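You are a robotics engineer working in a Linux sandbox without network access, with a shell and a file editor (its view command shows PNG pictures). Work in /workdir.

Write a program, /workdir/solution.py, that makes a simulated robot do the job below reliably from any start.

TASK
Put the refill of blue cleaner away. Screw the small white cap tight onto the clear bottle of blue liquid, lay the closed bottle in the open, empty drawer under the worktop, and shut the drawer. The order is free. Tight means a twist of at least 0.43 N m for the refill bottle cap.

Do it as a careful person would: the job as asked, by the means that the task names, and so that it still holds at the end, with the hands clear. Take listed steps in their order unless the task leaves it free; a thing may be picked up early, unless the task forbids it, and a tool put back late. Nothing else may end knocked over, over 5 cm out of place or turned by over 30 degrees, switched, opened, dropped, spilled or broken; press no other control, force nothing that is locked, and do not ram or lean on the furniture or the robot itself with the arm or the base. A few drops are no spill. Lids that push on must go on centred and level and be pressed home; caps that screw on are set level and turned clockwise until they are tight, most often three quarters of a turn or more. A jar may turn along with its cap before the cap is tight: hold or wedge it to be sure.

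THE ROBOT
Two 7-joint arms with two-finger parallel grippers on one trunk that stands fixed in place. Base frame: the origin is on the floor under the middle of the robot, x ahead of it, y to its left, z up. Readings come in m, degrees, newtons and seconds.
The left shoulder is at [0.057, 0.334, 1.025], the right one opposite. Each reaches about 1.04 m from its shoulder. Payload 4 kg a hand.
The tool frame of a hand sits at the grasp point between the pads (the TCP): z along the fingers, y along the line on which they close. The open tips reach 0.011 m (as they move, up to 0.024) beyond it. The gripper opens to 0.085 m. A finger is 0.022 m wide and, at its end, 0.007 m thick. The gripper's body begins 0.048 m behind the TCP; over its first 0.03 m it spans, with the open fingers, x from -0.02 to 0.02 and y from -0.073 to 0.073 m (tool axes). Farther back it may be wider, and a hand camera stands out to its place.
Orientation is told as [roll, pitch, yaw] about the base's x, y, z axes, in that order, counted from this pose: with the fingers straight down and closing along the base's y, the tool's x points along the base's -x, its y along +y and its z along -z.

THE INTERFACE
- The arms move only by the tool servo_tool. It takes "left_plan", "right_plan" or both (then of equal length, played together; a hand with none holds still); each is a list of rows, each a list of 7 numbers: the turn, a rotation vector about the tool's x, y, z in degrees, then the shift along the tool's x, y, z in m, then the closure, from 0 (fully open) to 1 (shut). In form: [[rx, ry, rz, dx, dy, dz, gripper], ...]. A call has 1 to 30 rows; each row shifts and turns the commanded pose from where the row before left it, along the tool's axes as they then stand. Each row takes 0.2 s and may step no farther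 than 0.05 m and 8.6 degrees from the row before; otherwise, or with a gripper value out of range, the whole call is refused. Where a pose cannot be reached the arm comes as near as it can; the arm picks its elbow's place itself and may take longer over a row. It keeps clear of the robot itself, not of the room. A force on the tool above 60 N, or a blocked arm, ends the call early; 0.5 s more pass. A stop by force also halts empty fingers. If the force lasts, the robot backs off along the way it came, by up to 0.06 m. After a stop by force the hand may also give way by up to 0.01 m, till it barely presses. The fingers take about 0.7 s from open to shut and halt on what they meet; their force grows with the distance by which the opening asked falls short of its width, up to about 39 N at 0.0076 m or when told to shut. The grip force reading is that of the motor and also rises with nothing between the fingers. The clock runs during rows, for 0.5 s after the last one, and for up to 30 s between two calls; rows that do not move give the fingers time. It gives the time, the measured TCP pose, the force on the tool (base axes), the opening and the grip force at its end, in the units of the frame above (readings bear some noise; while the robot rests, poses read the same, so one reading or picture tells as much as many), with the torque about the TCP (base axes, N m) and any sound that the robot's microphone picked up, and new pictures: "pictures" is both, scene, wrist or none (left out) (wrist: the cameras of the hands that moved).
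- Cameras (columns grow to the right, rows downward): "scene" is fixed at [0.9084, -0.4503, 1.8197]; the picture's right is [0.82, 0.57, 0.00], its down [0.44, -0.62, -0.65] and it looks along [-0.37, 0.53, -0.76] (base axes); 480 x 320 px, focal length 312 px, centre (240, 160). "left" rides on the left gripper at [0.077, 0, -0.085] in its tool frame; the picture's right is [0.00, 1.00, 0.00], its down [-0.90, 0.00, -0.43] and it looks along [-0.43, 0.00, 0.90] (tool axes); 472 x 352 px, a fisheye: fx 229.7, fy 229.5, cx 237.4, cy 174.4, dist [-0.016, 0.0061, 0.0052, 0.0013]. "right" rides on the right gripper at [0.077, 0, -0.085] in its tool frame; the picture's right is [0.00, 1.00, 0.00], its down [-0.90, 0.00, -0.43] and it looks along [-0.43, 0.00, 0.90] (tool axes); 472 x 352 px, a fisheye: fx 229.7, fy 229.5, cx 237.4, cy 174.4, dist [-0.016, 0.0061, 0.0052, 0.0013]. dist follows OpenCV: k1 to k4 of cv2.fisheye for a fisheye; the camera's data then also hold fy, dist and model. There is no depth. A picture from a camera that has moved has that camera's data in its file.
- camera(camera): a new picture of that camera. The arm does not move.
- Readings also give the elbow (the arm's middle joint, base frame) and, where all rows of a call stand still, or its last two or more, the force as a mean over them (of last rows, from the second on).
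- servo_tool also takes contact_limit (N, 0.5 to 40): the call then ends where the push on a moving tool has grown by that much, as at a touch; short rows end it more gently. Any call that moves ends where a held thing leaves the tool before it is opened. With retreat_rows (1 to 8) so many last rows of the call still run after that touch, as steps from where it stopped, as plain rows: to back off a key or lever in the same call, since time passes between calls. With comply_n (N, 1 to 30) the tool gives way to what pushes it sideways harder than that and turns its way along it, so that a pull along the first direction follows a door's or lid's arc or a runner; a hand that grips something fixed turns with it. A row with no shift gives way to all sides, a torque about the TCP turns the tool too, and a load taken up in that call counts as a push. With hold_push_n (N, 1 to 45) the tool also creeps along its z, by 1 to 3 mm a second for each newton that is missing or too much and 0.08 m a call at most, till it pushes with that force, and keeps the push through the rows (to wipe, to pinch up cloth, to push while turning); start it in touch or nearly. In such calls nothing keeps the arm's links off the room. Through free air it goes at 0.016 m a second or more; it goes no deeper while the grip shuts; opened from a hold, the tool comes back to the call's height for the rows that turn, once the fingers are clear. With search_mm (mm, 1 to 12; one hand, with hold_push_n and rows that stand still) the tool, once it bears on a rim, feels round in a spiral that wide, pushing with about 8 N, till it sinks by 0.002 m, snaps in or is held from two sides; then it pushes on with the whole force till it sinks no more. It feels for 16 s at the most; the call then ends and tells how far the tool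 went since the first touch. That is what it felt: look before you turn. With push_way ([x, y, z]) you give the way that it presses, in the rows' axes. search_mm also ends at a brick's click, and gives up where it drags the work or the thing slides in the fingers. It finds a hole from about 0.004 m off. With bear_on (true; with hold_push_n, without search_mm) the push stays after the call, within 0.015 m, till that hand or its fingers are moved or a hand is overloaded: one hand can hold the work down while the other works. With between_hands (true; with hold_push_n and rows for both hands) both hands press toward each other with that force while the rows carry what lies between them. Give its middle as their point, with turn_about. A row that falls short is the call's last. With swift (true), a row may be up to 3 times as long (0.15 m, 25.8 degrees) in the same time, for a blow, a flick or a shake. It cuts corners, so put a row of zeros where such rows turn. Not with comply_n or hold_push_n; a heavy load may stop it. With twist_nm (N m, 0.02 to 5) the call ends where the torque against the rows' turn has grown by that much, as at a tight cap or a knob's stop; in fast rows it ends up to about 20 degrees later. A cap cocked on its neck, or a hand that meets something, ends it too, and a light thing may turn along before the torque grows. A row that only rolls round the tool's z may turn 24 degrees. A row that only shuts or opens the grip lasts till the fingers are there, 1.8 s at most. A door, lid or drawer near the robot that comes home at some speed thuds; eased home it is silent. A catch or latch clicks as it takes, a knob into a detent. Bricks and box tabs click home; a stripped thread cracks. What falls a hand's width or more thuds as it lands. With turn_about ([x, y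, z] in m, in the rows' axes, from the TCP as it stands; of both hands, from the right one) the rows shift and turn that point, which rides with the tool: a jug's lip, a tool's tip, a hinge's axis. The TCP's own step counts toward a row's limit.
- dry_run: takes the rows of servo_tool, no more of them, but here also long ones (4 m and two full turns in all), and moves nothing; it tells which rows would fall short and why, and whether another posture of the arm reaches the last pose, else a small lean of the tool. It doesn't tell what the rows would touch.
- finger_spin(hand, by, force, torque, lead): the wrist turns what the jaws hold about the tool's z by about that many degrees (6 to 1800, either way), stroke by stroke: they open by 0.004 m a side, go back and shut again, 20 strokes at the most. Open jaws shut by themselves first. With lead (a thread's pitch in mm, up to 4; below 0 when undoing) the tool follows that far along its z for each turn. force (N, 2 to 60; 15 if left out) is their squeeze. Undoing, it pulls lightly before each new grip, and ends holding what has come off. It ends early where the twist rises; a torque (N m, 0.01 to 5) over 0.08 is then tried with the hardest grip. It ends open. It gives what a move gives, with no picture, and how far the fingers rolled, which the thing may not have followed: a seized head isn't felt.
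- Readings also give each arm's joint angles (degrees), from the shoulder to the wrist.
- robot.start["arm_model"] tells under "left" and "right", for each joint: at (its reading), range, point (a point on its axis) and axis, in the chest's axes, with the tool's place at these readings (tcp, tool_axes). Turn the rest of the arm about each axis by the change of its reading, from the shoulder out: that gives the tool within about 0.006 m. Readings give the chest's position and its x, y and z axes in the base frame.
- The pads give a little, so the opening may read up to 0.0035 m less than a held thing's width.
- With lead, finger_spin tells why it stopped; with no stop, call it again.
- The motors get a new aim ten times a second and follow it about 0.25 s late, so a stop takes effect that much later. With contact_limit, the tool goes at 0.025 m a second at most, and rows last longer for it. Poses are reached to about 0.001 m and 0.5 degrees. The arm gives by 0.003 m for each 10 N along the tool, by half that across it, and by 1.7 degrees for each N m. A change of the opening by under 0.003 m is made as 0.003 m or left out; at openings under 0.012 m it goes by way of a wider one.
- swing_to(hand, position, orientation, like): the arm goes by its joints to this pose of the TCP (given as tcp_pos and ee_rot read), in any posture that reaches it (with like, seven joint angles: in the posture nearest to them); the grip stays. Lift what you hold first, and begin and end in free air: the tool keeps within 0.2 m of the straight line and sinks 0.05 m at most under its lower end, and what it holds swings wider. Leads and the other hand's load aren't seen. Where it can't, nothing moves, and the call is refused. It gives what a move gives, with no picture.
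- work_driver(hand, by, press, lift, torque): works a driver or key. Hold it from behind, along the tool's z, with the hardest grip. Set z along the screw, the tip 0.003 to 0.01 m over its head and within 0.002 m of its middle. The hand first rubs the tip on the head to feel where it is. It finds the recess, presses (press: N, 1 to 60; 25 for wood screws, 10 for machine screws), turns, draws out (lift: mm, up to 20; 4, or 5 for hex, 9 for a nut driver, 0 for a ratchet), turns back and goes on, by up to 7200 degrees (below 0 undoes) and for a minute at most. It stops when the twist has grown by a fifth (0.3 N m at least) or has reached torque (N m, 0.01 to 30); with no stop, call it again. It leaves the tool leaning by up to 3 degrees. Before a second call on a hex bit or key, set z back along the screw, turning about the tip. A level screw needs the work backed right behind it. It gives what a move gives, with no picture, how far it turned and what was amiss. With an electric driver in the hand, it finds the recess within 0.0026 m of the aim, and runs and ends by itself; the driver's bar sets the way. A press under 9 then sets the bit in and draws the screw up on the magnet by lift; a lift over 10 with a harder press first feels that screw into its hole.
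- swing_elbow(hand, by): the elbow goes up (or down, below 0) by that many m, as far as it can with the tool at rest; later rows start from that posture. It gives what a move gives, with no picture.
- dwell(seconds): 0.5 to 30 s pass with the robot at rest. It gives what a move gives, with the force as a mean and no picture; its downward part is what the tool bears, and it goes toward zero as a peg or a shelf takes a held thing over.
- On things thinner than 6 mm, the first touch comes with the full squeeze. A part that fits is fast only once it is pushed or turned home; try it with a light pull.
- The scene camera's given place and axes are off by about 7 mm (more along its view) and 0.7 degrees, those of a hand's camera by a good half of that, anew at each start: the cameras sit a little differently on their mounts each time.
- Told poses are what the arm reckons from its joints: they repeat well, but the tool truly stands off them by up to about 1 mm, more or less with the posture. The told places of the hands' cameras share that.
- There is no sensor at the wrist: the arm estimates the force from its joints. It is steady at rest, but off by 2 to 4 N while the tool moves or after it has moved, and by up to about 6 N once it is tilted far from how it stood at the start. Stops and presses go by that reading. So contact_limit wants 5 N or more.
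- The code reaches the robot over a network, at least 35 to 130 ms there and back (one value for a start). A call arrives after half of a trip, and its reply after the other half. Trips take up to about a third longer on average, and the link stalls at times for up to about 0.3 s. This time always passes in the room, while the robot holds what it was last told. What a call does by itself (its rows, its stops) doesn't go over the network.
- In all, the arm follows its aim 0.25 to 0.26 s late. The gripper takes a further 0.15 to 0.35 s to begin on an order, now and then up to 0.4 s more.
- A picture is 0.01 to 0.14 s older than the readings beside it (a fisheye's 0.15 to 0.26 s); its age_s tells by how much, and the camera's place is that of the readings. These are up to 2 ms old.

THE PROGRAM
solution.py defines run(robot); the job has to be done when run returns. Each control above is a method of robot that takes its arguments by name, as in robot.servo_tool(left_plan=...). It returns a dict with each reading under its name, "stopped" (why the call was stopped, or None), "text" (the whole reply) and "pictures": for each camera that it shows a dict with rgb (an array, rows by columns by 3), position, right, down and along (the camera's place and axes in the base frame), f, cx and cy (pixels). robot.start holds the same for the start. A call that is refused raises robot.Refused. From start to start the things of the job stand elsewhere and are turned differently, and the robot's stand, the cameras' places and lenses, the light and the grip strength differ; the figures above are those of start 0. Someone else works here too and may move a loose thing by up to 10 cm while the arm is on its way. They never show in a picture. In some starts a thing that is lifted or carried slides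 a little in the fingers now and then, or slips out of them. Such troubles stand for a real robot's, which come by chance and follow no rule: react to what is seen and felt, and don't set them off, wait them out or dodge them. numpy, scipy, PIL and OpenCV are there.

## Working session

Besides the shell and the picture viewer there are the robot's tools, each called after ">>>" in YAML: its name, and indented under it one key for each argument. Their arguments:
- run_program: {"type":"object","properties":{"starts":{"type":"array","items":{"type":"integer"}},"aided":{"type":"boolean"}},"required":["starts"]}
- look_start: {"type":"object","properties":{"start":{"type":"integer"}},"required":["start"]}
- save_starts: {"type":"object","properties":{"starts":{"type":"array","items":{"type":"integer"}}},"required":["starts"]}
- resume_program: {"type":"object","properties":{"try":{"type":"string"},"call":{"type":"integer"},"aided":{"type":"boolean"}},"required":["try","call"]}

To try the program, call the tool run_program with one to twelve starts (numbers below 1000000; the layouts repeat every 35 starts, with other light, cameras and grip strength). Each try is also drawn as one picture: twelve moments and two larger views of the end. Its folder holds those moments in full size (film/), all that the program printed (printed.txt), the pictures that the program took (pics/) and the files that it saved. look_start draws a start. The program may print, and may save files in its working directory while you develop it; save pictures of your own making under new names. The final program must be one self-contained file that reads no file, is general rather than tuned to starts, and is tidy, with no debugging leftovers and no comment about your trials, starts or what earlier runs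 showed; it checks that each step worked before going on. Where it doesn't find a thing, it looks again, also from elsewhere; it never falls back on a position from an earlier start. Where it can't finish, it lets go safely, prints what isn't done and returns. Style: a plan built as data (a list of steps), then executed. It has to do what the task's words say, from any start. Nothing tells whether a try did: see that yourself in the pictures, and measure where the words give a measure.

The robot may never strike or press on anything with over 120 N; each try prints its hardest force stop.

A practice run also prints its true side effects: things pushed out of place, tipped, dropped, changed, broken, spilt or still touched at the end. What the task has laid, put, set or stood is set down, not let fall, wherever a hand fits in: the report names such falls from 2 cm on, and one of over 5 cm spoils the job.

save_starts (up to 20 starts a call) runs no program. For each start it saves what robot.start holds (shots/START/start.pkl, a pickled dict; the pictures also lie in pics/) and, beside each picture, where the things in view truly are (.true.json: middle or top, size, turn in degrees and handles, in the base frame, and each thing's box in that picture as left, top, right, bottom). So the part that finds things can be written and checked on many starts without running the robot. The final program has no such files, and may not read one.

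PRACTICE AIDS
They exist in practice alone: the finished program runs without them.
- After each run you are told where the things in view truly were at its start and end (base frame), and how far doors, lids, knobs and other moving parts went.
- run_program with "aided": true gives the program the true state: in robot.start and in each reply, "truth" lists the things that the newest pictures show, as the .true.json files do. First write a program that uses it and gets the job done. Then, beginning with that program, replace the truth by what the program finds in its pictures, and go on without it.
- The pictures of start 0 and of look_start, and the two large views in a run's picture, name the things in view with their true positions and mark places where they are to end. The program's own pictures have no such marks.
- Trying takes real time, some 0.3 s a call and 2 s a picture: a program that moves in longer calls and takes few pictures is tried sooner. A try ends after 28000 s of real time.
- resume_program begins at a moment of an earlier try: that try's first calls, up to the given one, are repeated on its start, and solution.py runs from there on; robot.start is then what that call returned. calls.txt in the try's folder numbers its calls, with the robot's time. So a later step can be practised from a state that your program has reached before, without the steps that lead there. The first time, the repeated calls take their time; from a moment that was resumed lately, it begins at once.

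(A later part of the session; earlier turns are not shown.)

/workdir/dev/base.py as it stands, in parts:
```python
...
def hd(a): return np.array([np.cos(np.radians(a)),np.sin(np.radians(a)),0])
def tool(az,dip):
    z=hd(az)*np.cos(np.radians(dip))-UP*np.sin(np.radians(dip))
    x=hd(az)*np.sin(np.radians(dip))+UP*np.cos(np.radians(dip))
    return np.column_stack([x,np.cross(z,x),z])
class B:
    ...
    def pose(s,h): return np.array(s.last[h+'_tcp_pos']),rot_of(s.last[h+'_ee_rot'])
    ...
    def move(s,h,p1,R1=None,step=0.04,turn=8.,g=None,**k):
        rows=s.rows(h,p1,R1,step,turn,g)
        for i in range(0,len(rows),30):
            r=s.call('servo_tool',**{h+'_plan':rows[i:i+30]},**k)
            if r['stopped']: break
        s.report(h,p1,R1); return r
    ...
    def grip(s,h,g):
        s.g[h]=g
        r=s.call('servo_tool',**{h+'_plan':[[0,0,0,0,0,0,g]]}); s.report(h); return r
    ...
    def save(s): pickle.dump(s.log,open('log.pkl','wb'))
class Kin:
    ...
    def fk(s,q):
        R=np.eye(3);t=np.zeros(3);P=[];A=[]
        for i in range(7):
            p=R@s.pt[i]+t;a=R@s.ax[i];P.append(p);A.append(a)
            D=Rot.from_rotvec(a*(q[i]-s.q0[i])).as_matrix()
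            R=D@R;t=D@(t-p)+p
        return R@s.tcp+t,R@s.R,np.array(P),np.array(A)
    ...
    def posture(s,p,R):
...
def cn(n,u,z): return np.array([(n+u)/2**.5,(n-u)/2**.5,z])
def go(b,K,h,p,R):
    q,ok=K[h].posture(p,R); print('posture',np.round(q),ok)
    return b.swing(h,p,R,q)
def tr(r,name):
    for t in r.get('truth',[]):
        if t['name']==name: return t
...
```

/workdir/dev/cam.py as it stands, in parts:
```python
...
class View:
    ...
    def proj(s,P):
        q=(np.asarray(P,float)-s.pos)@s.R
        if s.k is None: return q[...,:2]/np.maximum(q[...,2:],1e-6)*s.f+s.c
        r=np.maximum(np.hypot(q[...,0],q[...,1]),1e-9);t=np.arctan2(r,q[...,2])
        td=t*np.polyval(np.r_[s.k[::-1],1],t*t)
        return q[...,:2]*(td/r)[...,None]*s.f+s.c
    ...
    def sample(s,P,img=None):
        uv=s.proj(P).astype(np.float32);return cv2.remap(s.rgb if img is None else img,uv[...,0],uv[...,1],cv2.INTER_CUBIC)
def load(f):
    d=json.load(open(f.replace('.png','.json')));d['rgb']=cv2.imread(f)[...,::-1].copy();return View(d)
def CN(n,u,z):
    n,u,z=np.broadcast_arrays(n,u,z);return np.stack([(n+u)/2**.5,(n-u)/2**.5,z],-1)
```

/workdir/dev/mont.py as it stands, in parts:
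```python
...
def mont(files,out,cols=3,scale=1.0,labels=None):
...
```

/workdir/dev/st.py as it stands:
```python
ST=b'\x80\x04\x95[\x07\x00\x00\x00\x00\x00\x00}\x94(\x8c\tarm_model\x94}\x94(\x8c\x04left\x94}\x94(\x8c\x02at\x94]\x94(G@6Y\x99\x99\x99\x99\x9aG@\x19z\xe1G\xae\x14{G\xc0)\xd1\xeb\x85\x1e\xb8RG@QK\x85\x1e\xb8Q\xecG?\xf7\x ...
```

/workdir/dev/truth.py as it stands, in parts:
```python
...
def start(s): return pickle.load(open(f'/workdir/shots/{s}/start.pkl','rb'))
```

View /workdir/dev/m1.png

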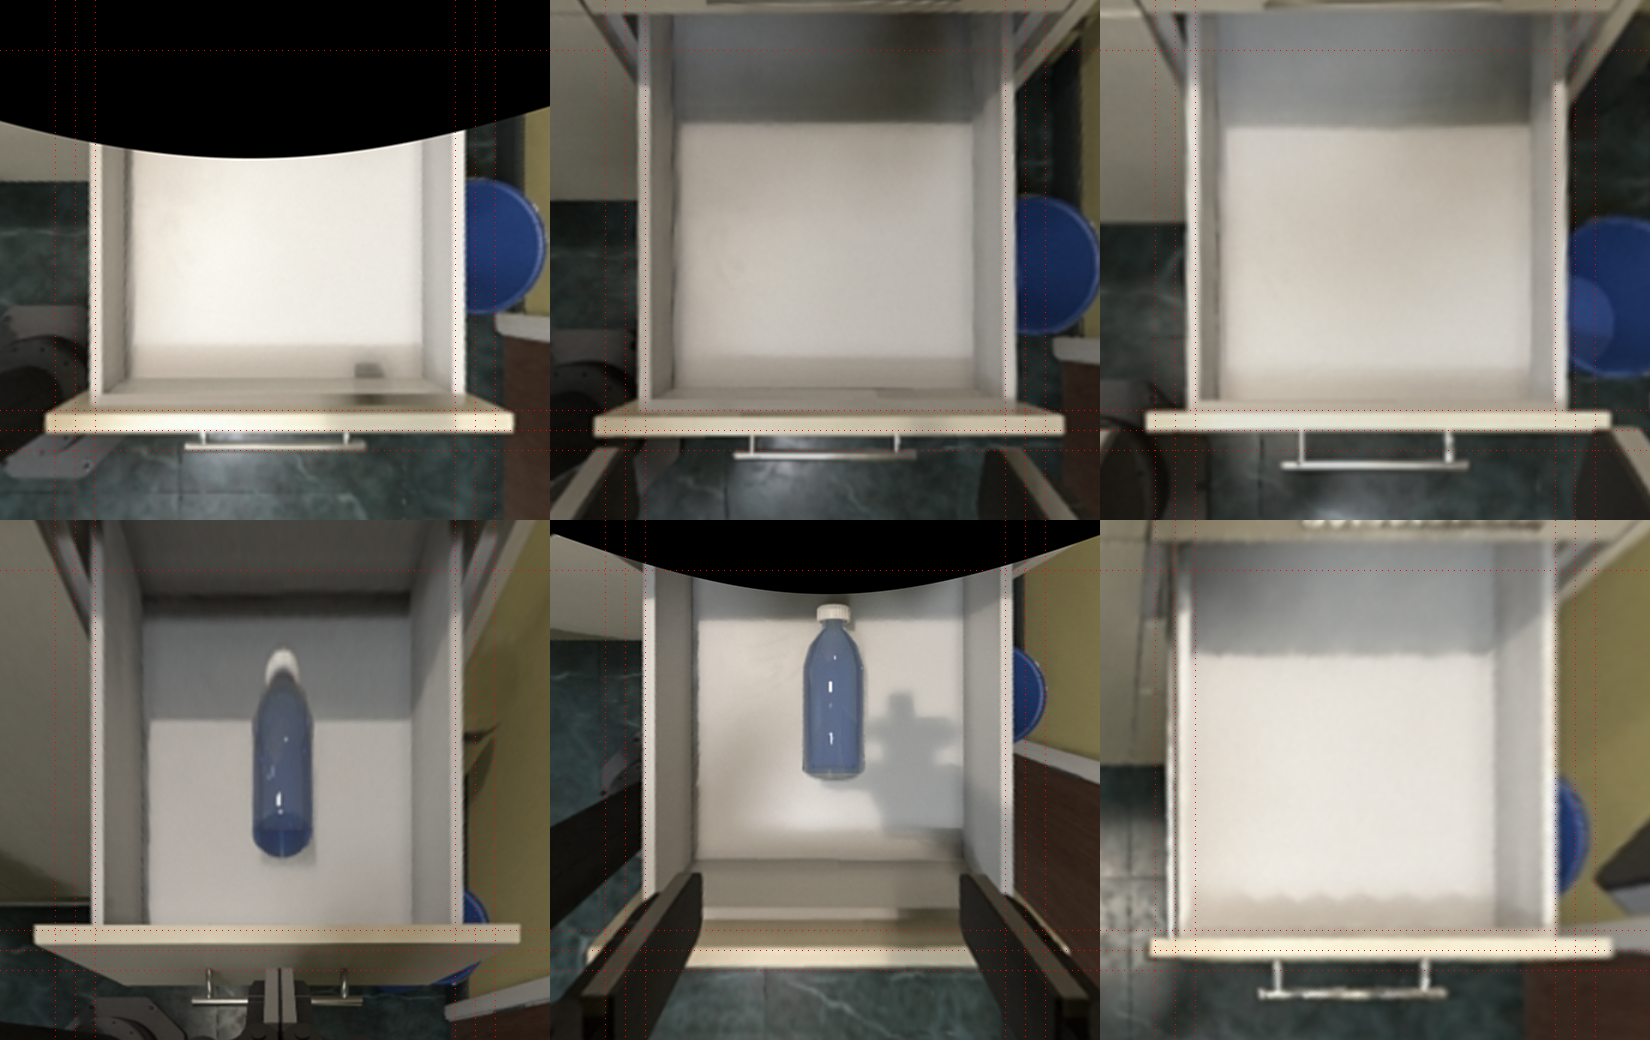

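```bash
cd /workdir; cat > dev/t4.py <<'E'
import sys;sys.path.insert(0,'dev')
from cam import *;from mont import mont
ims=[]
for f,c in [('runs/003_start1/pics/003_right.png',(0.745,0.039)),('runs/003_start1/pics/018_right.png',(0.745,0.039)),('runs/003_start1/pics/021_right.png',(0.745,0.039)),('runs/008_start1/pics/064_right.png',(0.579,0.223))]:
    v=load(f);c=np.array([*c,0]);d=c-v.pos;d[2]=0;D=np.linalg.norm(d);d/=D;r=np.array([d[1],-d[0],0])
    Z,Y=np.meshgrid(np.arange(1.115,0.90,-0.00025),np.arange(-0.05,0.05,0.00025),indexing='ij')
    # tangent points: radius |Y|
    P=c+Z[...,None]*[0,0,1]+(Y*np.sqrt(1-(Y/D)**2))[...,None]*r-(Y*Y/D)[...,None]*d
    im=v.sample(P)[...,::-1].copy()
    for z in np.arange(0,0.2,0.02): 
        k=int(round((1.115-0.91-z)*4000));im[k,::8]=(0,0,255);cv2.putText(im,'%.2f'%z,(0,k),0,0.4,(0,0,0))
    for y in (-.036,-.015,0,.015,.036): im[::8,int(round((y+0.05)*4000))]=(0,0,255)
    ims.append(im)
mont(ims,'dev/m1.png',4)
for f in ['runs/002_start1/pics/010_left.png','runs/002_start1/pics/012_left.png','runs/002_start1/pics/014_left.png','runs/003_start1/pics/006_left.png']:
    v=load(f);n=np.arange(0.45,0.52,0.001)
    for u in (0.25,0.3,0.36):
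        g=v.sample(CN(n[:,None],u,0.91)).mean(-1)[:,0];print(f[-12:],u,n[np.argmax(np.diff(g))].round(3))
E
python3 dev/t4.py
```

```text
010_left.png 0.25 0.481
010_left.png 0.3 0.481
010_left.png 0.36 0.481
012_left.png 0.25 0.483
012_left.png 0.3 0.483
012_left.png 0.36 0.497
014_left.png 0.25 0.505
014_left.png 0.3 0.483
014_left.png 0.36 0.452
006_left.png 0.25 0.481
006_left.png 0.3 0.48
006_left.png 0.36 0.481
```

View /workdir/dev/m1.png

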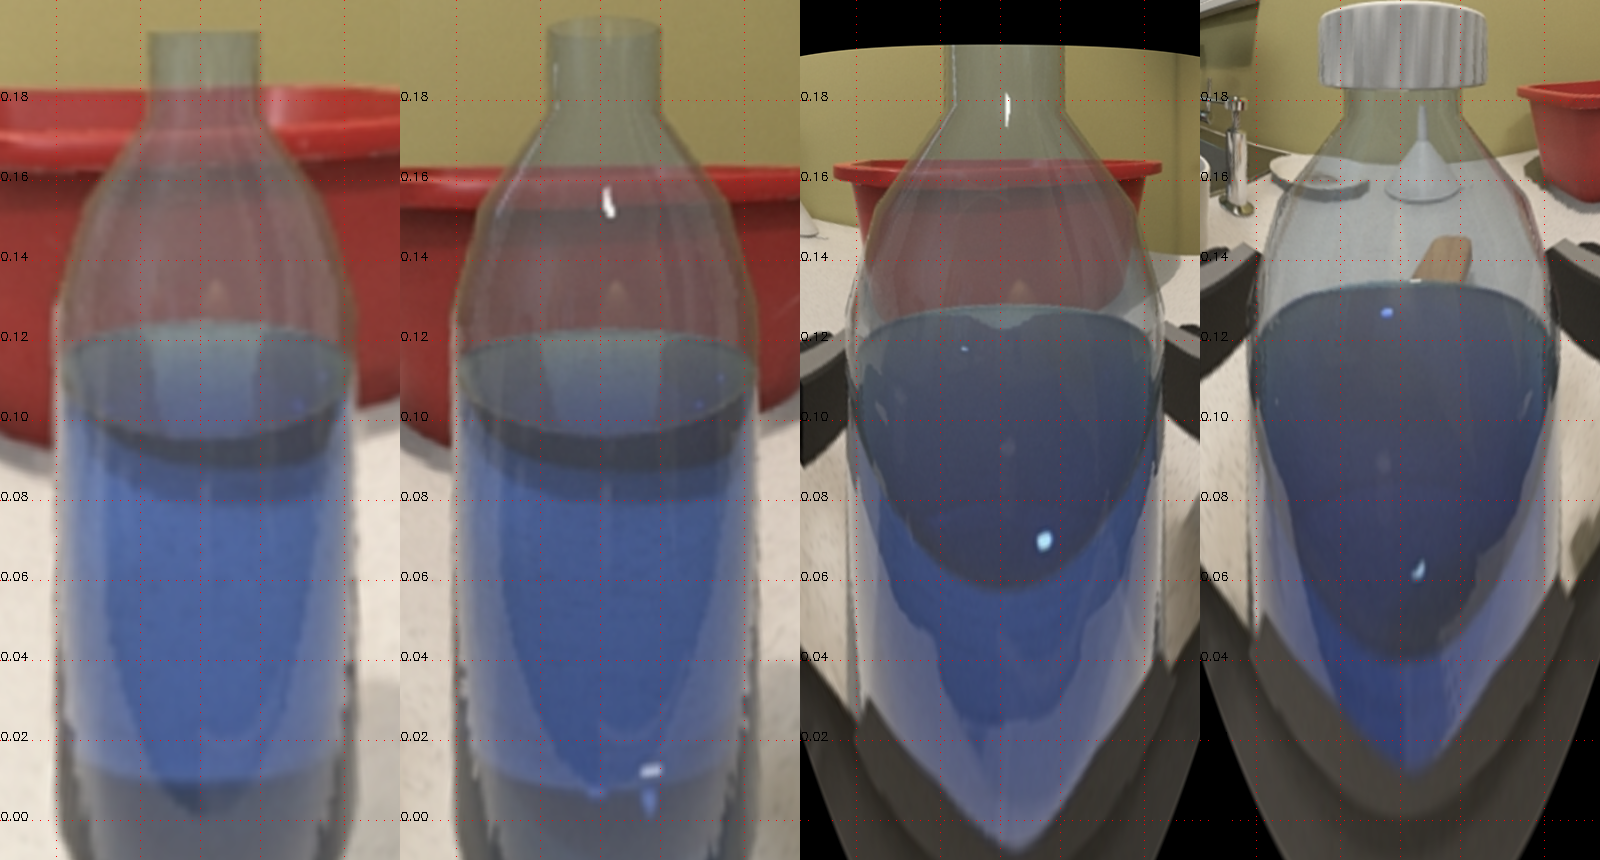

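```bash
cd /workdir; cat > dev/e7.py <<'E'
def run(robot):
    b=B(robot); b.last=robot.dwell(seconds=0.5); b.g={'left':0.2,'right':1.}
    st=pickle.loads(ST); K={h:Kin(st,h) for h in('left','right')}
    b.report=lambda *a:None
    def rel(tag):
        r=b.r.camera(camera='right'); t=tr(r,'refill bottle'); p,R=b.pose('right')
        print(tag,'rel',np.round(R.T@(np.array(t['centre'])-p)*1000),'tilt',t['tilt'],'w',b.last['right_width'],b.last['right_finger_force'],'F',b.last['right_ft_force'],'T',b.last['right_torque'],'t',b.last['time_s']); return np.array(t['centre'])
    try:
        p,R=b.pose('left')
        b.move('left',p+[0,0,0.05],R,g=0.)
        b.move('left',[0.40,0.40,1.2],R)
        R=tool(48,0)
        for h,d in [(0.055,0.003),(0.055,0.010),(0.065,0.010),(0.065,0.003)]:
            print('----',h,d)
            b.grip('right',0.); c=rel('open')
            g=np.array([c[0],c[1],0.91+h])+d*hd(48)
            b.move('right',g,R,step=0.01); rel('down')
            b.grip('right',1.); rel('grip')
            b.move('right',g+[0,0,0.035],R,step=0.01);rel('lift')
            b.move('right',cn(0.45,0.555,1.02),tool(23,0),step=0.02);rel('moved')
            go(b,K,'right',cn(0.30,0.555,0.95),tool(45,90)); rel('tipped')
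            b.last=robot.dwell(seconds=5); rel('5s')
            go(b,K,'right',cn(0.45,0.555,1.05),tool(23,0)); rel('back')
            b.move('right',cn(0.57,0.25,g[2]+0.035),R,step=0.02)
            b.move('right',cn(0.57,0.25,g[2]-0.01),R,step=0.003,contact_limit=6); rel('set')
    finally:
        b.save()
E
cat dev/base.py dev/st.py dev/e7.py > solution.py
```

```text
(no output)
```

>>> resume_program:
  try: "004_start1"
  call: 42
  aided: true

```text
start 1: the program ran to its end; ended at 267 s after 79 calls; force stops 0; side effects: refill bottle was dropped, not set down; picture: runs/009_start1/film.png
truly, at the start (base frame, m): refill bottle middle [0.745, 0.039, 1.006], turned 99.0 degrees; second sink unit drawer inside top [0.669, -0.116, 0.622], turned -45.0 degrees; second sink unit drawer middle [0.623, -0.162, 0.643], slid to 0.4 (shut 0.0, open 0.475); refill bottle cap middle [0.603, 0.15, 0.918], turned 45.0 degrees; tea mug middle [0.501, 0.387, 0.957], turned -125.0 degrees
truly, at the end (base frame, m): refill bottle middle [0.606, -0.061, 0.718], turned 111.0 degrees; second sink unit drawer inside top [0.669, -0.116, 0.622], turned -45.0 degrees; second sink unit drawer middle [0.623, -0.162, 0.643], slid to 0.3994 (shut 0.0, open 0.475); nail brush middle [0.708, 0.326, 0.927], turned 25.0 degrees; tea mug middle [0.501, 0.387, 0.957], turned -125.0 degrees; soap pump middle [0.578, 0.551, 1.045], slid to -0.0 (shut 0.0, open 0.013); refill bottle cap middle [0.606, -0.061, 0.81], turned -47.0 degrees; top sink unit drawer middle [0.906, 0.121, 0.788], slid to 0.0 (shut 0.0, open 0.475); funnel middle [0.883, 0.5, 0.972], turned -45.0 degrees; saucer middle [0.757, 0.615, 0.92], turned 45.0 degrees; washing up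 bowl middle [1.019, 0.198, 0.985], turned -45.0 degrees
truly, parts that move: second sink unit drawer slides from 0 (shut) to 475 (open) mm: 400 at the start, 399.4 to 400 on the way, 399.4 at the end; soap pump slides from 0 (shut) to 13 (open) mm: -0 at the start, -0 to -0 on the way, -0 at the end; top sink unit drawer slides from 0 (shut) to 475 (open) mm: 0 at the start, 0 to 0 on the way, 0 at the end
 t 148.4
moved rel [-302.  -53.  -91.] tilt 0 w 0.0 25.6 F [1.8, 0.5, 0.8] T [-0.35, 0.21, 0.21] t 150.3
posture [15. 39.  0. 68.  0. 73. 30.] True
tipped rel [ 85. -84. 232.] tilt 0 w 0.0 24.6 F [1.5, 0.4, -0.1] T [-0.02, 0.19, 0.03] t 158.4
5s rel [ 85. -83. 232.] tilt 0 w 0.0 25.4 F [1.4, 0.4, -0.1] T [-0.02, 0.19, 0.03] t 164.1
posture [ 20.  41.   0. 118.   3. -69.  -1.] True
back rel [-332.  -53.  -91.] tilt 0 w 0.0 24.8 F [6.1, 0.0, 0.1] T [-0.17, 0.03, 0.66] t 172.1
set rel [-245.  213. -196.] tilt 0 w 0.0 24.6 F [4.5, 1.6, 1.8] T [-0.59, 0.19, 0.83] t 179.9
---- 0.065 0.01
open rel [-245.  213. -196.] tilt 0 w 0.0851 0.0 F [5.0, 2.1, 1.3] T [-0.55, 0.14, 0.82] t 181.8
down rel [-257.   -1.  -10.] tilt 0 w 0.0851 0.1 F [4.2, 3.9, 0.2] T [-0.25, 0.0, 0.4] t 188.3
grip rel [-257.    0.  -11.] tilt 0 w 0.0 22.1 F [4.8, 3.6, 0.7] T [-0.35, -0.06, 0.65] t 190.2
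lift rel [-292.   -0.  -10.] tilt 0 w 0.0 22.0 F [4.3, 1.5, -0.1] T [-0.14, 0.13, 0.75] t 191.7
moved rel [-301.  -54.  -91.] tilt 0 w 0.0 21.9 F [3.5, 0.4, 0.5] T [-0.07, 0.34, 0.47] t 193.6
posture [15. 39.  0. 68.  0. 73. 30.] True
tipped rel [ 85. -83. 232.] tilt 0 w 0.0 21.6 F [1.0, 0.9, -0.1] T [-0.01, 0.3, -0.08] t 201.9
5s rel [ 85. -83. 232.] tilt 0 w 0.0 22.4 F [1.0, 1.0, -0.1] T [-0.02, 0.31, -0.08] t 207.6
posture [ 20.  41.   0. 118.   3. -69.  -1.] True
back rel [-332.  -53.  -90.] tilt 0 w 0.0 21.6 F [4.7, 1.1, 0.4] T [-0.21, 0.23, 0.34] t 215.6
set rel [-247.  212. -197.] tilt 0 w 0.0 22.0 F [4.4, 1.7, 2.5] T [-0.64, 0.39, 0.93] t 223.3
---- 0.065 0.003
open rel [-247.  212. -197.] tilt 0 w 0.0851 0.0 F [4.4, 1.6, 2.5] T [-0.63, 0.4, 0.94] t 225.2
down rel [-256.    0.   -3.] tilt 0 w 0.0851 0.0 F [3.8, 3.1, 0.7] T [-0.24, 0.1, 0.72] t 231.7
grip rel [-256.    0.   -3.] tilt 0 w 0.0 23.7 F [4.5, 2.9, 1.0] T [-0.35, 0.17, 0.73] t 233.5
lift rel [-291.    1.   -3.] tilt 0 w 0.0 24.0 F [6.3, 1.9, 0.2] T [-0.41, -0.03, 0.87] t 235.0
moved rel [-303.  -54.  -92.] tilt 0 w 0.0 23.6 F [3.4, 0.6, 1.4] T [-0.27, 0.34, 0.43] t 237.1
posture [15. 39.  0. 68.  0. 73. 30.] True
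tipped rel [ 85. -84. 232.] tilt 0 w 0.0 23.1 F [1.0, 1.1, 0.0] T [-0.17, 0.05, 0.14] t 245.3
5s rel [ 85. -84. 232.] tilt 0 w 0.0 23.7 F [1.0, 1.0, 0.1] T [-0.15, 0.05, 0.15] t 251.0
posture [ 20.  41.   0. 118.   3. -69.  -1.] True
back rel [-332.  -52.  -92.] tilt 0 w 0.0 23.8 F [5.3, 0.5, 0.7] T [-0.07, 0.19, 0.61] t 259.0
set rel [-247.  209. -197.] tilt 0 w 0.0 24.1 F [4.9, 2.2, 1.9] T [-0.33, 0.13, 0.86] t 266.9
```

```bash
cd /workdir; grep -v posture runs/009_start1/printed.txt | cut -c1-200
```

```text
---- 0.055 0.003
open rel [ 4.  1. -3.] tilt 0 w 0.0851 0.1 F [5.4, 2.5, 1.2] T [-0.38, 0.23, 0.7] t 109.2
down rel [42. -0. -3.] tilt 0 w 0.0851 0.1 F [4.6, 2.5, 1.4] T [-0.15, 0.25, 0.65] t 110.7
grip rel [42.  1. -1.] tilt 0 w 0.06 31.4 F [4.4, 2.9, 1.0] T [-0.47, 0.26, 0.65] t 112.5
lift rel [42.  1.  1.] tilt 0 w 0.06 30.5 F [5.9, 2.5, -5.0] T [-0.08, -0.01, 0.63] t 114.0
moved rel [42.  1. -0.] tilt 0 w 0.06 30.6 F [3.9, 0.5, -4.4] T [-0.1, 0.09, 0.31] t 118.1
tipped rel [ 47.  -1. -23.] tilt 55 w 0.06 30.5 F [0.6, 0.0, -5.3] T [-0.07, 0.16, 0.12] t 126.4
5s rel [ 47.  -0. -22.] tilt 55 w 0.06 29.9 F [0.7, 0.0, -5.4] T [-0.08, 0.18, 0.13] t 132.1
back rel [ 44.  -0. -19.] tilt 2 w 0.06 29.8 F [2.5, 0.6, -2.0] T [-0.36, 0.47, 0.27] t 137.8
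set rel [ 44.   0. -25.] tilt 2 w 0.0595 30.0 F [0.2, -0.2, -4.2] T [-0.29, 0.17, 0.17] t 141.4
---- 0.055 0.01
open rel [-178.   13.   35.] tilt 0 w 0.0851 0.0 F [3.8, 1.0, 1.7] T [-0.32, 0.46, 0.51] t 142.7
down rel [-246.   -0.  -10.] tilt 0 w 0.0851 0.0 F [4.7, 2.5, 0.0] T [-0.1, -0.17, 0.65] t 145.2
grip rel [-247.   -0.  -10.] tilt 0 w 0.0 24.7 F [4.8, 2.2, -0.1] T [-0.11, -0.16, 0.74] t 146.9
lift rel [-282.    0.  -10.] tilt 0 w 0.0 25.2 F [4.8, 1.8, -0.3] T [-0.33, 0.06, 0.8] t 148.4
moved rel [-302.  -53.  -91.] tilt 0 w 0.0 25.6 F [1.8, 0.5, 0.8] T [-0.35, 0.21, 0.21] t 150.3
tipped rel [ 85. -84. 232.] tilt 0 w 0.0 24.6 F [1.5, 0.4, -0.1] T [-0.02, 0.19, 0.03] t 158.4
5s rel [ 85. -83. 232.] tilt 0 w 0.0 25.4 F [1.4, 0.4, -0.1] T [-0.02, 0.19, 0.03] t 164.1
back rel [-332.  -53.  -91.] tilt 0 w 0.0 24.8 F [6.1, 0.0, 0.1] T [-0.17, 0.03, 0.66] t 172.1
set rel [-245.  213. -196.] tilt 0 w 0.0 24.6 F [4.5, 1.6, 1.8] T [-0.59, 0.19, 0.83] t 179.9
---- 0.065 0.01
open rel [-245.  213. -196.] tilt 0 w 0.0851 0.0 F [5.0, 2.1, 1.3] T [-0.55, 0.14, 0.82] t 181.8
down rel [-257.   -1.  -10.] tilt 0 w 0.0851 0.1 F [4.2, 3.9, 0.2] T [-0.25, 0.0, 0.4] t 188.3
grip rel [-257.    0.  -11.] tilt 0 w 0.0 22.1 F [4.8, 3.6, 0.7] T [-0.35, -0.06, 0.65] t 190.2
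lift rel [-292.   -0.  -10.] tilt 0 w 0.0 22.0 F [4.3, 1.5, -0.1] T [-0.14, 0.13, 0.75] t 191.7
moved rel [-301.  -54.  -91.] tilt 0 w 0.0 21.9 F [3.5, 0.4, 0.5] T [-0.07, 0.34, 0.47] t 193.6
tipped rel [ 85. -83. 232.] tilt 0 w 0.0 21.6 F [1.0, 0.9, -0.1] T [-0.01, 0.3, -0.08] t 201.9
5s rel [ 85. -83. 232.] tilt 0 w 0.0 22.4 F [1.0, 1.0, -0.1] T [-0.02, 0.31, -0.08] t 207.6
back rel [-332.  -53.  -90.] tilt 0 w 0.0 21.6 F [4.7, 1.1, 0.4] T [-0.21, 0.23, 0.34] t 215.6
set rel [-247.  212. -197.] tilt 0 w 0.0 22.0 F [4.4, 1.7, 2.5] T [-0.64, 0.39, 0.93] t 223.3
---- 0.065 0.003
open rel [-247.  212. -197.] tilt 0 w 0.0851 0.0 F [4.4, 1.6, 2.5] T [-0.63, 0.4, 0.94] t 225.2
down rel [-256.    0.   -3.] tilt 0 w 0.0851 0.0 F [3.8, 3.1, 0.7] T [-0.24, 0.1, 0.72] t 231.7
grip rel [-256.    0.   -3.] tilt 0 w 0.0 23.7 F [4.5, 2.9, 1.0] T [-0.35, 0.17, 0.73] t 233.5
lift rel [-291.    1.   -3.] tilt 0 w 0.0 24.0 F [6.3, 1.9, 0.2] T [-0.41, -0.03, 0.87] t 235.0
moved rel [-303.  -54.  -92.] tilt 0 w 0.0 23.6 F [3.4, 0.6, 1.4] T [-0.27, 0.34, 0.43] t 237.1
tipped rel [ 85. -84. 232.] tilt 0 w 0.0 23.1 F [1.0, 1.1, 0.0] T [-0.17, 0.05, 0.14] t 245.3
5s rel [ 85. -84. 232.] tilt 0 w 0.0 23.7 F [1.0, 1.0, 0.1] T [-0.15, 0.05, 0.15] t 251.0
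back rel [-332.  -52.  -92.] tilt 0 w 0.0 23.8 F [5.3, 0.5, 0.7] T [-0.07, 0.19, 0.61] t 259.0
set rel [-247.  209. -197.] tilt 0 w 0.0 24.1 F [4.9, 2.2, 1.9] T [-0.33, 0.13, 0.86] t 266.9
```

```bash
cd /workdir; python3 -c "
import pickle
log=pickle.load(open('runs/009_start1/log.pkl','rb'))
for n,k,r in log[:16]:
    print(n,len(k.get('right_plan',[])),r.get('time_s'),r.get('right_tcp_pos'),r.get('right_joint angles'),r.get('right_ft_force'),r.get('stopped'),r.get('heard'))
"
```

```text
servo_tool 0 105.6 [0.5804, 0.2255, 1.0022] [41.8, 51.4, -6.2, 105.4, 2.5, -66.8, 4.0] [5.4, 2.4, -4.0] None None
servo_tool 0 107.8 [0.5804, 0.2256, 1.0022] [41.9, 51.4, -6.2, 105.4, 2.5, -66.8, 4.0] [5.3, 2.2, -3.3] None None
servo_tool 1 109.2 [0.5804, 0.2256, 1.0024] [41.8, 51.4, -6.2, 105.4, 2.5, -66.8, 4.0] [5.4, 2.5, 1.2] None None
servo_tool 4 110.7 [0.5812, 0.2247, 0.9642] [41.8, 56.4, -5.9, 104.7, 3.0, -71.0, 4.1] [4.6, 2.5, 1.4] None None
servo_tool 1 112.5 [0.5808, 0.2249, 0.9641] [41.6, 56.2, -6.1, 104.8, 3.4, -70.5, 3.7] [4.4, 2.9, 1.0] None None
servo_tool 4 114.0 [0.581, 0.225, 1.0004] [41.3, 51.5, -6.6, 105.4, 3.1, -66.6, 3.6] [5.9, 2.5, -5.0] None None
servo_tool 17 118.1 [0.7098, -0.0745, 1.0213] [21.7, 45.0, 2.3, 118.2, 3.0, -73.2, -2.4] [3.9, 0.5, -4.4] None None
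swing_to 0 126.4 [0.605, -0.1805, 0.9497] [14.9, 39.2, -0.7, 67.8, 0.5, 73.3, 29.2] [0.6, 0.0, -5.3] None None
swing_to 0 137.8 [0.7315, -0.1158, 0.9065] [8.2, 41.6, -9.0, 104.8, 10.1, -21.3, 0.3] [2.5, 0.6, -2.0] stopped (right hand): the arm was blocked; the commanded pose is now the measured one None
servo_tool 20 140.2 [0.6534, -0.0283, 0.8899] [16.9, 42.6, -10.4, 115.5, 2.7, -36.5, 4.2] [1.9, -2.0, -2.2] stopped in row 9 (right hand): the arm was blocked; the commanded pose is now the measured one None
servo_tool 30 141.4 [0.653, -0.0276, 0.8898] [16.7, 42.8, -10.6, 115.6, 3.2, -36.9, 4.2] [0.2, -0.2, -4.2] stopped in row 3 (right hand): the force on the tool changed by as much as was asked; the commanded pose now lies on the row's line, as far along as the tool got None
servo_tool 1 142.7 [0.654, -0.0267, 0.8904] [16.8, 43.0, -10.6, 115.6, 3.2, -37.6, 4.2] [3.8, 1.0, 1.7] None None
servo_tool 9 145.2 [0.6129, -0.0536, 0.9644] [-3.1, 54.2, -14.1, 124.1, 42.7, -80.2, 6.6] [4.7, 2.5, 0.0] None None
servo_tool 1 146.9 [0.6128, -0.0538, 0.9648] [-3.2, 54.2, -14.1, 124.1, 42.8, -80.2, 6.6] [4.8, 2.2, -0.1] None None
servo_tool 4 148.4 [0.6124, -0.0533, 0.9999] [-3.6, 48.5, -15.4, 125.2, 41.4, -76.9, 3.8] [4.8, 1.8, -0.3] None None
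servo_tool 6 150.3 [0.7106, -0.0745, 1.0204] [7.6, 47.1, -17.5, 117.4, 3.5, -72.4, 11.7] [1.8, 0.5, 0.8] None None
```

View /workdir/runs/009_start1/film.png

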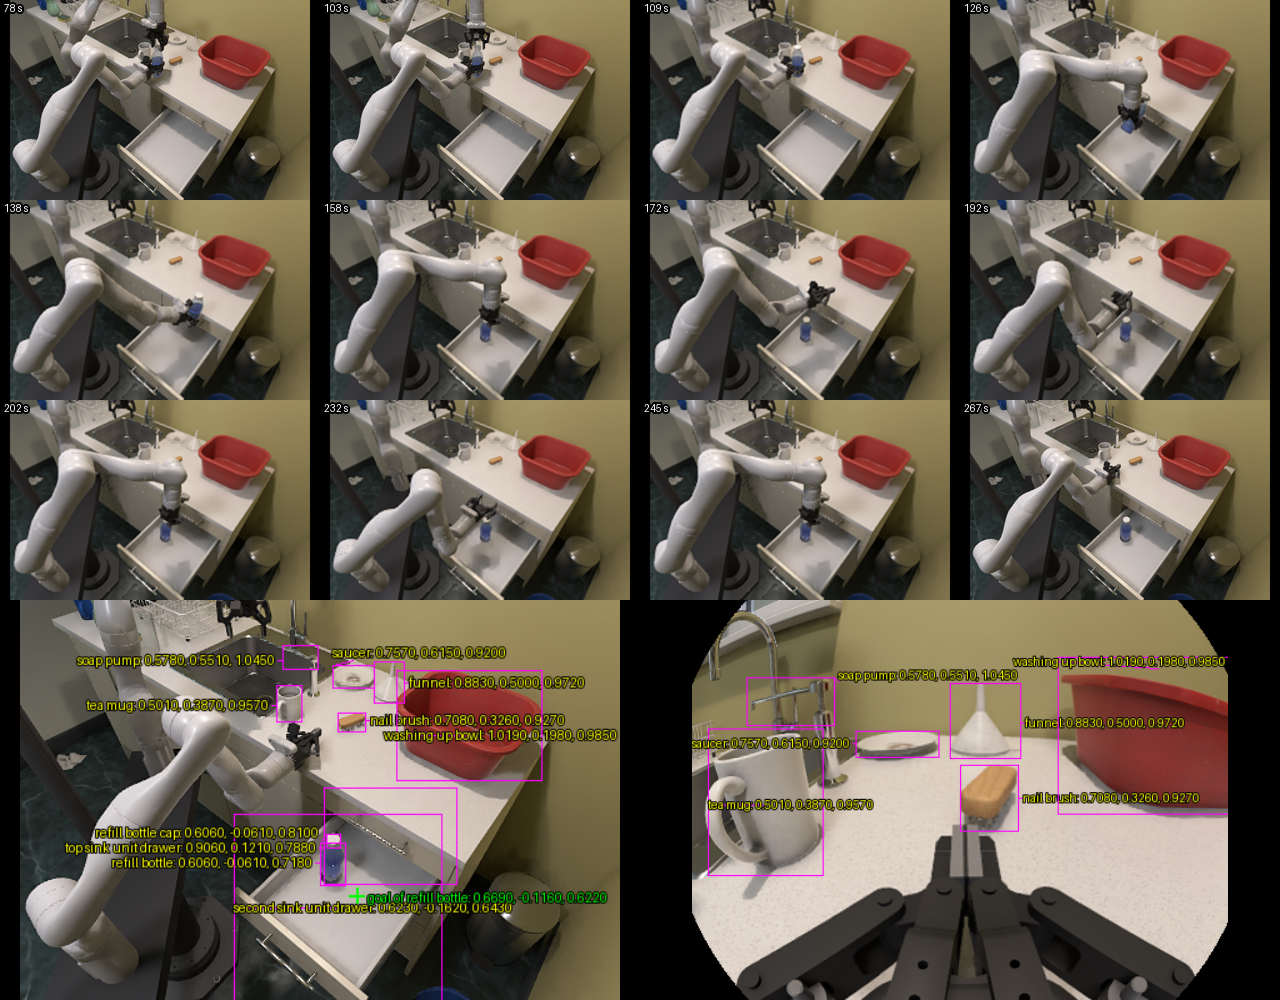

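```bash
cd /workdir; cat > dev/t5.py <<'E'
import sys;sys.path.insert(0,'dev')
from base import *;from truth import *
np.set_printoptions(precision=3,suppress=True,linewidth=150)
st=start(1);K=Kin(st,'right')
def nu(p): return np.array([(p[0]+p[1])/2**.5,(p[0]-p[1])/2**.5,p[2]])
def path(poses,h=0.055):
    qs=[K.posture(*p)[0] for p in poses]; print([np.round(q) for q in qs]); worst=9;zs=[];ns=[]
    for a,b in zip(qs,qs[1:]):
        for t in np.linspace(0,1,21):
            p,R,_,_=K.fk(np.radians(a+(b-a)*t)); zs.append(p[2]);ns.append(nu(p)[0])
            for s,r in [(0,.037),(.04,.037),(.08,.037),(.12,.037),(.15,.032),(.19,.02)]:
                c=nu(p+R[:,0]*(s-h)); d=np.hypot(max(0,0.481-c[0]),max(0,c[2]-0.91))-r; worst=min(worst,d)
    print('clearance to worktop',round(worst,3),'min z',round(min(zs),3),'max n',round(max(ns),3))
path([(cn(0.5,0.5,1.04),tool(25,0)),(cn(0.32,0.555,0.98),tool(45,90))],0.075)
path([(cn(0.45,0.555,1.02),tool(23,0)),(cn(0.30,0.555,0.95),tool(45,90))])
path([(cn(0.34,0.555,1.02),tool(18,0)),(cn(0.28,0.555,0.95),tool(45,90))])
path([(cn(0.34,0.555,1.02),tool(18,0)),(cn(0.30,0.555,0.95),tool(18,45)),(cn(0.28,0.555,0.90),tool(45,90))])
path([(cn(0.36,0.555,1.0),tool(18,20)),(cn(0.28,0.555,0.92),tool(18,70))])
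for dip in range(0,91,10): print(dip,K.posture(cn(0.30,0.555,0.92),tool(15,dip)))
E
python3 dev/t5.py
```

```text
[array([ 28.,  44.,   0., 113.,  -4., -67.,   1.]), array([16., 40.,  0., 60.,  0., 80., 29.])]
clearance to worktop -0.037 min z 0.918 max n 0.527
[array([ 20.,  45.,   0., 118.,   3., -73.,  -1.]), array([15., 39.,  0., 68.,  0., 73., 30.])]
clearance to worktop -0.027 min z 0.89 max n 0.475
[array([ 16.,  43.,   0., 136.,   2., -89.,  -0.]), array([14., 37.,  0., 73.,  0., 71., 31.])]
clearance to worktop -0.007 min z 0.871 max n 0.397
[array([ 16.,  43.,   0., 136.,   2., -89.,  -0.]), array([ 14.,  21.,   0., 121.,  24.,  -8., -21.]), array([14., 39.,  0., 77.,  0., 63., 31.])]
clearance to worktop 0.046 min z 0.896 max n 0.364
[array([ 18.,  29.,   0., 128.,  -0., -47.,   0.]), array([ 13.,  27.,   0., 100.,  -3.,  33.,   7.])]
clearance to worktop 0.079 min z 0.916 max n 0.36
0 (array([  15.532,   64.016,    0.   ,  139.053,   -0.563, -113.066,   -0.216]), True)
10 (array([ 15.524,  52.87 ,   0.   , 141.065,  -0.507, -93.931,  -0.122]), True)
20 (array([ 15.498,  41.464,   0.   , 139.425,  -0.486, -70.885,  -0.008]), True)
30 (array([ 15.459,  32.246,   0.   , 134.507,  -0.534, -46.748,   0.138]), True)
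40 (array([ 15.411,  26.64 ,   0.   , 127.153,  -0.749, -23.787,   0.422]), True)
50 (array([ 15.347,  24.64 ,   0.   , 118.127,  -3.973,  -2.772,   3.705]), True)
60 (array([ 15.332,  25.597,   0.   , 107.891,   0.55 ,  16.516,  -0.811]), True)
70 (array([15.302, 28.836,  0.   , 96.695,  0.177, 34.474, -0.425]), True)
80 (array([15.273, 33.852,  0.   , 84.56 ,  0.059, 51.591, -0.301]), True)
90 (array([15.249, 40.361,  0.   , 71.307,  0.001, 68.335, -0.244]), True)
```

```bash
cd /workdir; python3 - <<'E'
s=open('dev/e7.py').read()
a=s.index("            b.move('right',cn(0.45,0.555,1.02)");z=s.index("            b.move('right',cn(0.57,0.25,g[2]+0.035)")
s=s[:a]+"""            b.move('right',cn(0.45,0.5,1.03),tool(25,0),step=0.02);rel('moved')
            b.move('right',cn(0.36,0.555,1.0),tool(18,20),step=0.02,turn=4);rel('20')
            go(b,K,'right',cn(0.28,0.555,0.92),tool(14,70)); rel('70')
            b.move('right',cn(0.28,0.555,0.88),tool(45,90),step=0.02,turn=4);rel('90')
            b.last=robot.dwell(seconds=5); rel('5s')
            b.move('right',cn(0.28,0.555,0.92),tool(14,70),step=0.02,turn=4)
            go(b,K,'right',cn(0.36,0.555,1.0),tool(18,20)); rel('back')
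            b.move('right',cn(0.42,0.5,1.05),tool(23,0),step=0.02,turn=4)
"""+s[z:]
s=s.replace("[(0.055,0.003),(0.055,0.010),(0.065,0.010),(0.065,0.003)]","[(0.055,0.003),(0.07,0.003),(0.07,0.009),(0.085,0.003),(0.105,0.003)]")
s=s.replace("contact_limit=6); rel('set')","contact_limit=6); rel('set')\n            if b.pose('right')[0][2]>g[2]+0.015 or b.pose('right')[0][1]<0.2: return")
open('dev/e7.py','w').write(s)
E
cat dev/base.py dev/st.py dev/e7.py > solution.py
```

```text
(no output)
```

>>> resume_program:
  try: "004_start1"
  call: 42
  aided: true

```text
start 1: the program ran to its end; ended at 189 s after 53 calls; force stops 0; side effects: refill bottle is still touched; picture: runs/010_start1/film.png
truly, at the start (base frame, m): refill bottle middle [0.745, 0.039, 1.006], turned 99.0 degrees; second sink unit drawer inside top [0.669, -0.116, 0.622], turned -45.0 degrees; second sink unit drawer middle [0.623, -0.162, 0.643], slid to 0.4 (shut 0.0, open 0.475); refill bottle cap middle [0.603, 0.15, 0.918], turned 45.0 degrees; tea mug middle [0.501, 0.387, 0.957], turned -125.0 degrees
truly, at the end (base frame, m): refill bottle middle [0.578, 0.223, 1.01], turned 125.0 degrees; second sink unit drawer inside top [0.669, -0.116, 0.622], turned -45.0 degrees; second sink unit drawer middle [0.623, -0.162, 0.643], slid to 0.4 (shut 0.0, open 0.475); refill bottle cap middle [0.569, 0.213, 1.1], turned -33.0 degrees; nail brush middle [0.708, 0.326, 0.927], turned 25.0 degrees; tea mug middle [0.501, 0.387, 0.957], turned -125.0 degrees; soap pump middle [0.578, 0.551, 1.045], slid to -0.0 (shut 0.0, open 0.013); top sink unit drawer middle [0.906, 0.121, 0.788], slid to 0.0 (shut 0.0, open 0.475); funnel middle [0.883, 0.5, 0.972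], turned -45.0 degrees; saucer middle [0.757, 0.615, 0.92], turned 45.0 degrees; washing up bowl middle [1.019, 0.198, 0.985], turned -45.0 degrees
truly, parts that move: second sink unit drawer slides from 0 (shut) to 475 (open) mm: 400 at the start, 400 to 400 on the way, 400 at the end; soap pump slides from 0 (shut) to 13 (open) mm: -0 at the start, -0 to -0 on the way, -0 at the end; top sink unit drawer slides from 0 (shut) to 475 (open) mm: 0 at the start, 0 to 0 on the way, 0 at the end
---- 0.055 0.003
open rel [ 4.  1. -3.] tilt 0 w 0.0851 0.1 F [4.2, 2.6, 2.0] T [-0.46, 0.3, 0.58] t 108.6
down rel [42. -0. -3.] tilt 0 w 0.0851 0.1 F [5.5, 1.5, 1.5] T [-0.27, 0.12, 0.94] t 110.1
grip rel [42.  1.  0.] tilt 0 w 0.06 30.5 F [5.4, 1.8, 0.7] T [-0.31, -0.03, 0.88] t 112.0
lift rel [42.  0. -1.] tilt 0 w 0.06 30.8 F [5.1, 2.4, -4.8] T [-0.04, 0.0, 0.65] t 113.5
moved rel [42.  1. -0.] tilt 0 w 0.06 30.3 F [4.7, 2.2, -4.0] T [-0.23, 0.14, 0.4] t 117.0
20 rel [37.  1. -1.] tilt 16 w 0.06 30.7 F [4.1, 1.5, -3.5] T [-0.33, 0.43, 0.31] t 118.9
posture [ 14.  27.   0. 100.   0.  33.  -0.] True
70 rel [34. -0.  0.] tilt 63 w 0.06 29.6 F [1.1, 0.9, -3.5] T [-0.19, 0.28, 0.07] t 123.8
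90 rel [34. -0. -1.] tilt 83 w 0.06 30.3 F [0.3, 0.3, -3.5] T [-0.06, 0.21, 0.21] t 126.5
5s rel [33.  0. -1.] tilt 83 w 0.06 30.2 F [0.3, 0.5, -3.9] T [-0.07, 0.26, 0.3] t 132.2
posture [ 18.  29.   0. 128.  -0. -47.   0.] True
back rel [34.  0. -1.] tilt 13 w 0.06 30.0 F [3.8, 0.3, -5.2] T [0.01, 0.14, 0.56] t 139.6
set rel [34.  1.  1.] tilt 7 w 0.06 30.5 F [5.1, 2.2, -0.6] T [-0.24, 0.34, 0.72] t 148.2
---- 0.07 0.003
open rel [30.  2. 16.] tilt 0 w 0.0851 0.0 F [4.3, 2.6, 1.7] T [-0.36, 0.18, 0.35] t 149.7
down rel [27.  1. -3.] tilt 0 w 0.0851 0.0 F [4.1, 2.0, 0.5] T [-0.28, 0.13, 0.6] t 150.8
grip rel [26.  1. -1.] tilt 0 w 0.06 31.0 F [5.4, 1.7, 0.4] T [-0.3, 0.06, 0.56] t 152.6
lift rel [25.  0. -1.] tilt 0 w 0.06 30.5 F [5.0, 2.4, -3.2] T [-0.35, 0.28, 0.64] t 154.1
moved rel [18.  1. -3.] tilt 5 w 0.06 30.4 F [4.8, 2.2, -3.4] T [-0.13, 0.18, 0.21] t 157.8
20 rel [19.  0. -4.] tilt 15 w 0.06 30.4 F [4.3, 0.9, -3.4] T [-0.09, 0.39, 0.41] t 159.7
posture [ 14.  27.   0. 100.   0.  33.  -0.] True
70 rel [18. -0. -3.] tilt 65 w 0.06 30.9 F [2.6, 1.1, -4.5] T [-0.13, 0.38, 0.08] t 164.6
90 rel [19. -0. -4.] tilt 86 w 0.06 30.2 F [0.6, -0.3, -3.5] T [-0.09, 0.21, 0.25] t 167.4
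5s rel [18.  0. -3.] tilt 86 w 0.06 30.2 F [0.5, -0.5, -3.7] T [-0.06, 0.23, 0.27] t 173.1
posture [ 18.  29.   0. 128.  -0. -47.   0.] True
back rel [18. -0. -3.] tilt 16 w 0.06 30.6 F [4.2, 0.6, -4.4] T [-0.18, 0.26, 0.47] t 180.6
set rel [12.  1. -4.] tilt 8 w 0.06 30.8 F [4.1, 2.1, -1.4] T [-0.42, 0.24, 0.77] t 188.6
```

```bash
cd /workdir; grep -v posture runs/010_start1/printed.txt | cut -c1-200
```

```text
---- 0.055 0.003
open rel [ 4.  1. -3.] tilt 0 w 0.0851 0.1 F [4.2, 2.6, 2.0] T [-0.46, 0.3, 0.58] t 108.6
down rel [42. -0. -3.] tilt 0 w 0.0851 0.1 F [5.5, 1.5, 1.5] T [-0.27, 0.12, 0.94] t 110.1
grip rel [42.  1.  0.] tilt 0 w 0.06 30.5 F [5.4, 1.8, 0.7] T [-0.31, -0.03, 0.88] t 112.0
lift rel [42.  0. -1.] tilt 0 w 0.06 30.8 F [5.1, 2.4, -4.8] T [-0.04, 0.0, 0.65] t 113.5
moved rel [42.  1. -0.] tilt 0 w 0.06 30.3 F [4.7, 2.2, -4.0] T [-0.23, 0.14, 0.4] t 117.0
20 rel [37.  1. -1.] tilt 16 w 0.06 30.7 F [4.1, 1.5, -3.5] T [-0.33, 0.43, 0.31] t 118.9
70 rel [34. -0.  0.] tilt 63 w 0.06 29.6 F [1.1, 0.9, -3.5] T [-0.19, 0.28, 0.07] t 123.8
90 rel [34. -0. -1.] tilt 83 w 0.06 30.3 F [0.3, 0.3, -3.5] T [-0.06, 0.21, 0.21] t 126.5
5s rel [33.  0. -1.] tilt 83 w 0.06 30.2 F [0.3, 0.5, -3.9] T [-0.07, 0.26, 0.3] t 132.2
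back rel [34.  0. -1.] tilt 13 w 0.06 30.0 F [3.8, 0.3, -5.2] T [0.01, 0.14, 0.56] t 139.6
set rel [34.  1.  1.] tilt 7 w 0.06 30.5 F [5.1, 2.2, -0.6] T [-0.24, 0.34, 0.72] t 148.2
---- 0.07 0.003
open rel [30.  2. 16.] tilt 0 w 0.0851 0.0 F [4.3, 2.6, 1.7] T [-0.36, 0.18, 0.35] t 149.7
down rel [27.  1. -3.] tilt 0 w 0.0851 0.0 F [4.1, 2.0, 0.5] T [-0.28, 0.13, 0.6] t 150.8
grip rel [26.  1. -1.] tilt 0 w 0.06 31.0 F [5.4, 1.7, 0.4] T [-0.3, 0.06, 0.56] t 152.6
lift rel [25.  0. -1.] tilt 0 w 0.06 30.5 F [5.0, 2.4, -3.2] T [-0.35, 0.28, 0.64] t 154.1
moved rel [18.  1. -3.] tilt 5 w 0.06 30.4 F [4.8, 2.2, -3.4] T [-0.13, 0.18, 0.21] t 157.8
20 rel [19.  0. -4.] tilt 15 w 0.06 30.4 F [4.3, 0.9, -3.4] T [-0.09, 0.39, 0.41] t 159.7
70 rel [18. -0. -3.] tilt 65 w 0.06 30.9 F [2.6, 1.1, -4.5] T [-0.13, 0.38, 0.08] t 164.6
90 rel [19. -0. -4.] tilt 86 w 0.06 30.2 F [0.6, -0.3, -3.5] T [-0.09, 0.21, 0.25] t 167.4
5s rel [18.  0. -3.] tilt 86 w 0.06 30.2 F [0.5, -0.5, -3.7] T [-0.06, 0.23, 0.27] t 173.1
back rel [18. -0. -3.] tilt 16 w 0.06 30.6 F [4.2, 0.6, -4.4] T [-0.18, 0.26, 0.47] t 180.6
set rel [12.  1. -4.] tilt 8 w 0.06 30.8 F [4.1, 2.1, -1.4] T [-0.42, 0.24, 0.77] t 188.6
```

```bash
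cd /workdir; cat > dev/t6.py <<'E'
import sys;sys.path.insert(0,'dev')
from cam import *;from mont import mont
def toolview(f):
    v=load(f); v.pos=np.array([0.0768,0,-0.0843]); a=np.arcsin(0.431); v.R=np.column_stack([[0,1,0],[-np.cos(a),0,-np.sin(a)],[-np.sin(a),0,np.cos(a)]]); return v
ims=[]
for f in ['runs/003_start1/pics/003_right.png','runs/002_start1/pics/010_left.png','shots/0/pics/000_right.png','shots/13/pics/000_right.png']:
    v=toolview(f); S=5
    im=cv2.resize(v.rgb[190:300,80:400,::-1],None,fx=S,fy=S,interpolation=cv2.INTER_CUBIC)
    for sg in(-1,1):
        for x in(-.011,.011):
            for y in(.0425,.0495):
                for z in(.011,-.0265):
                    u=(v.proj([x,sg*y,z])-[80,190]+0.5)*S-0.5; cv2.circle(im,tuple(np.round(u).astype(int)),2,(0,0,255) if z>0 else (0,255,0),-1)
    ims.append(im)
mont(ims[:3],'dev/m1.png',1)
E
python3 dev/t6.py
```

```text
(no output)
```

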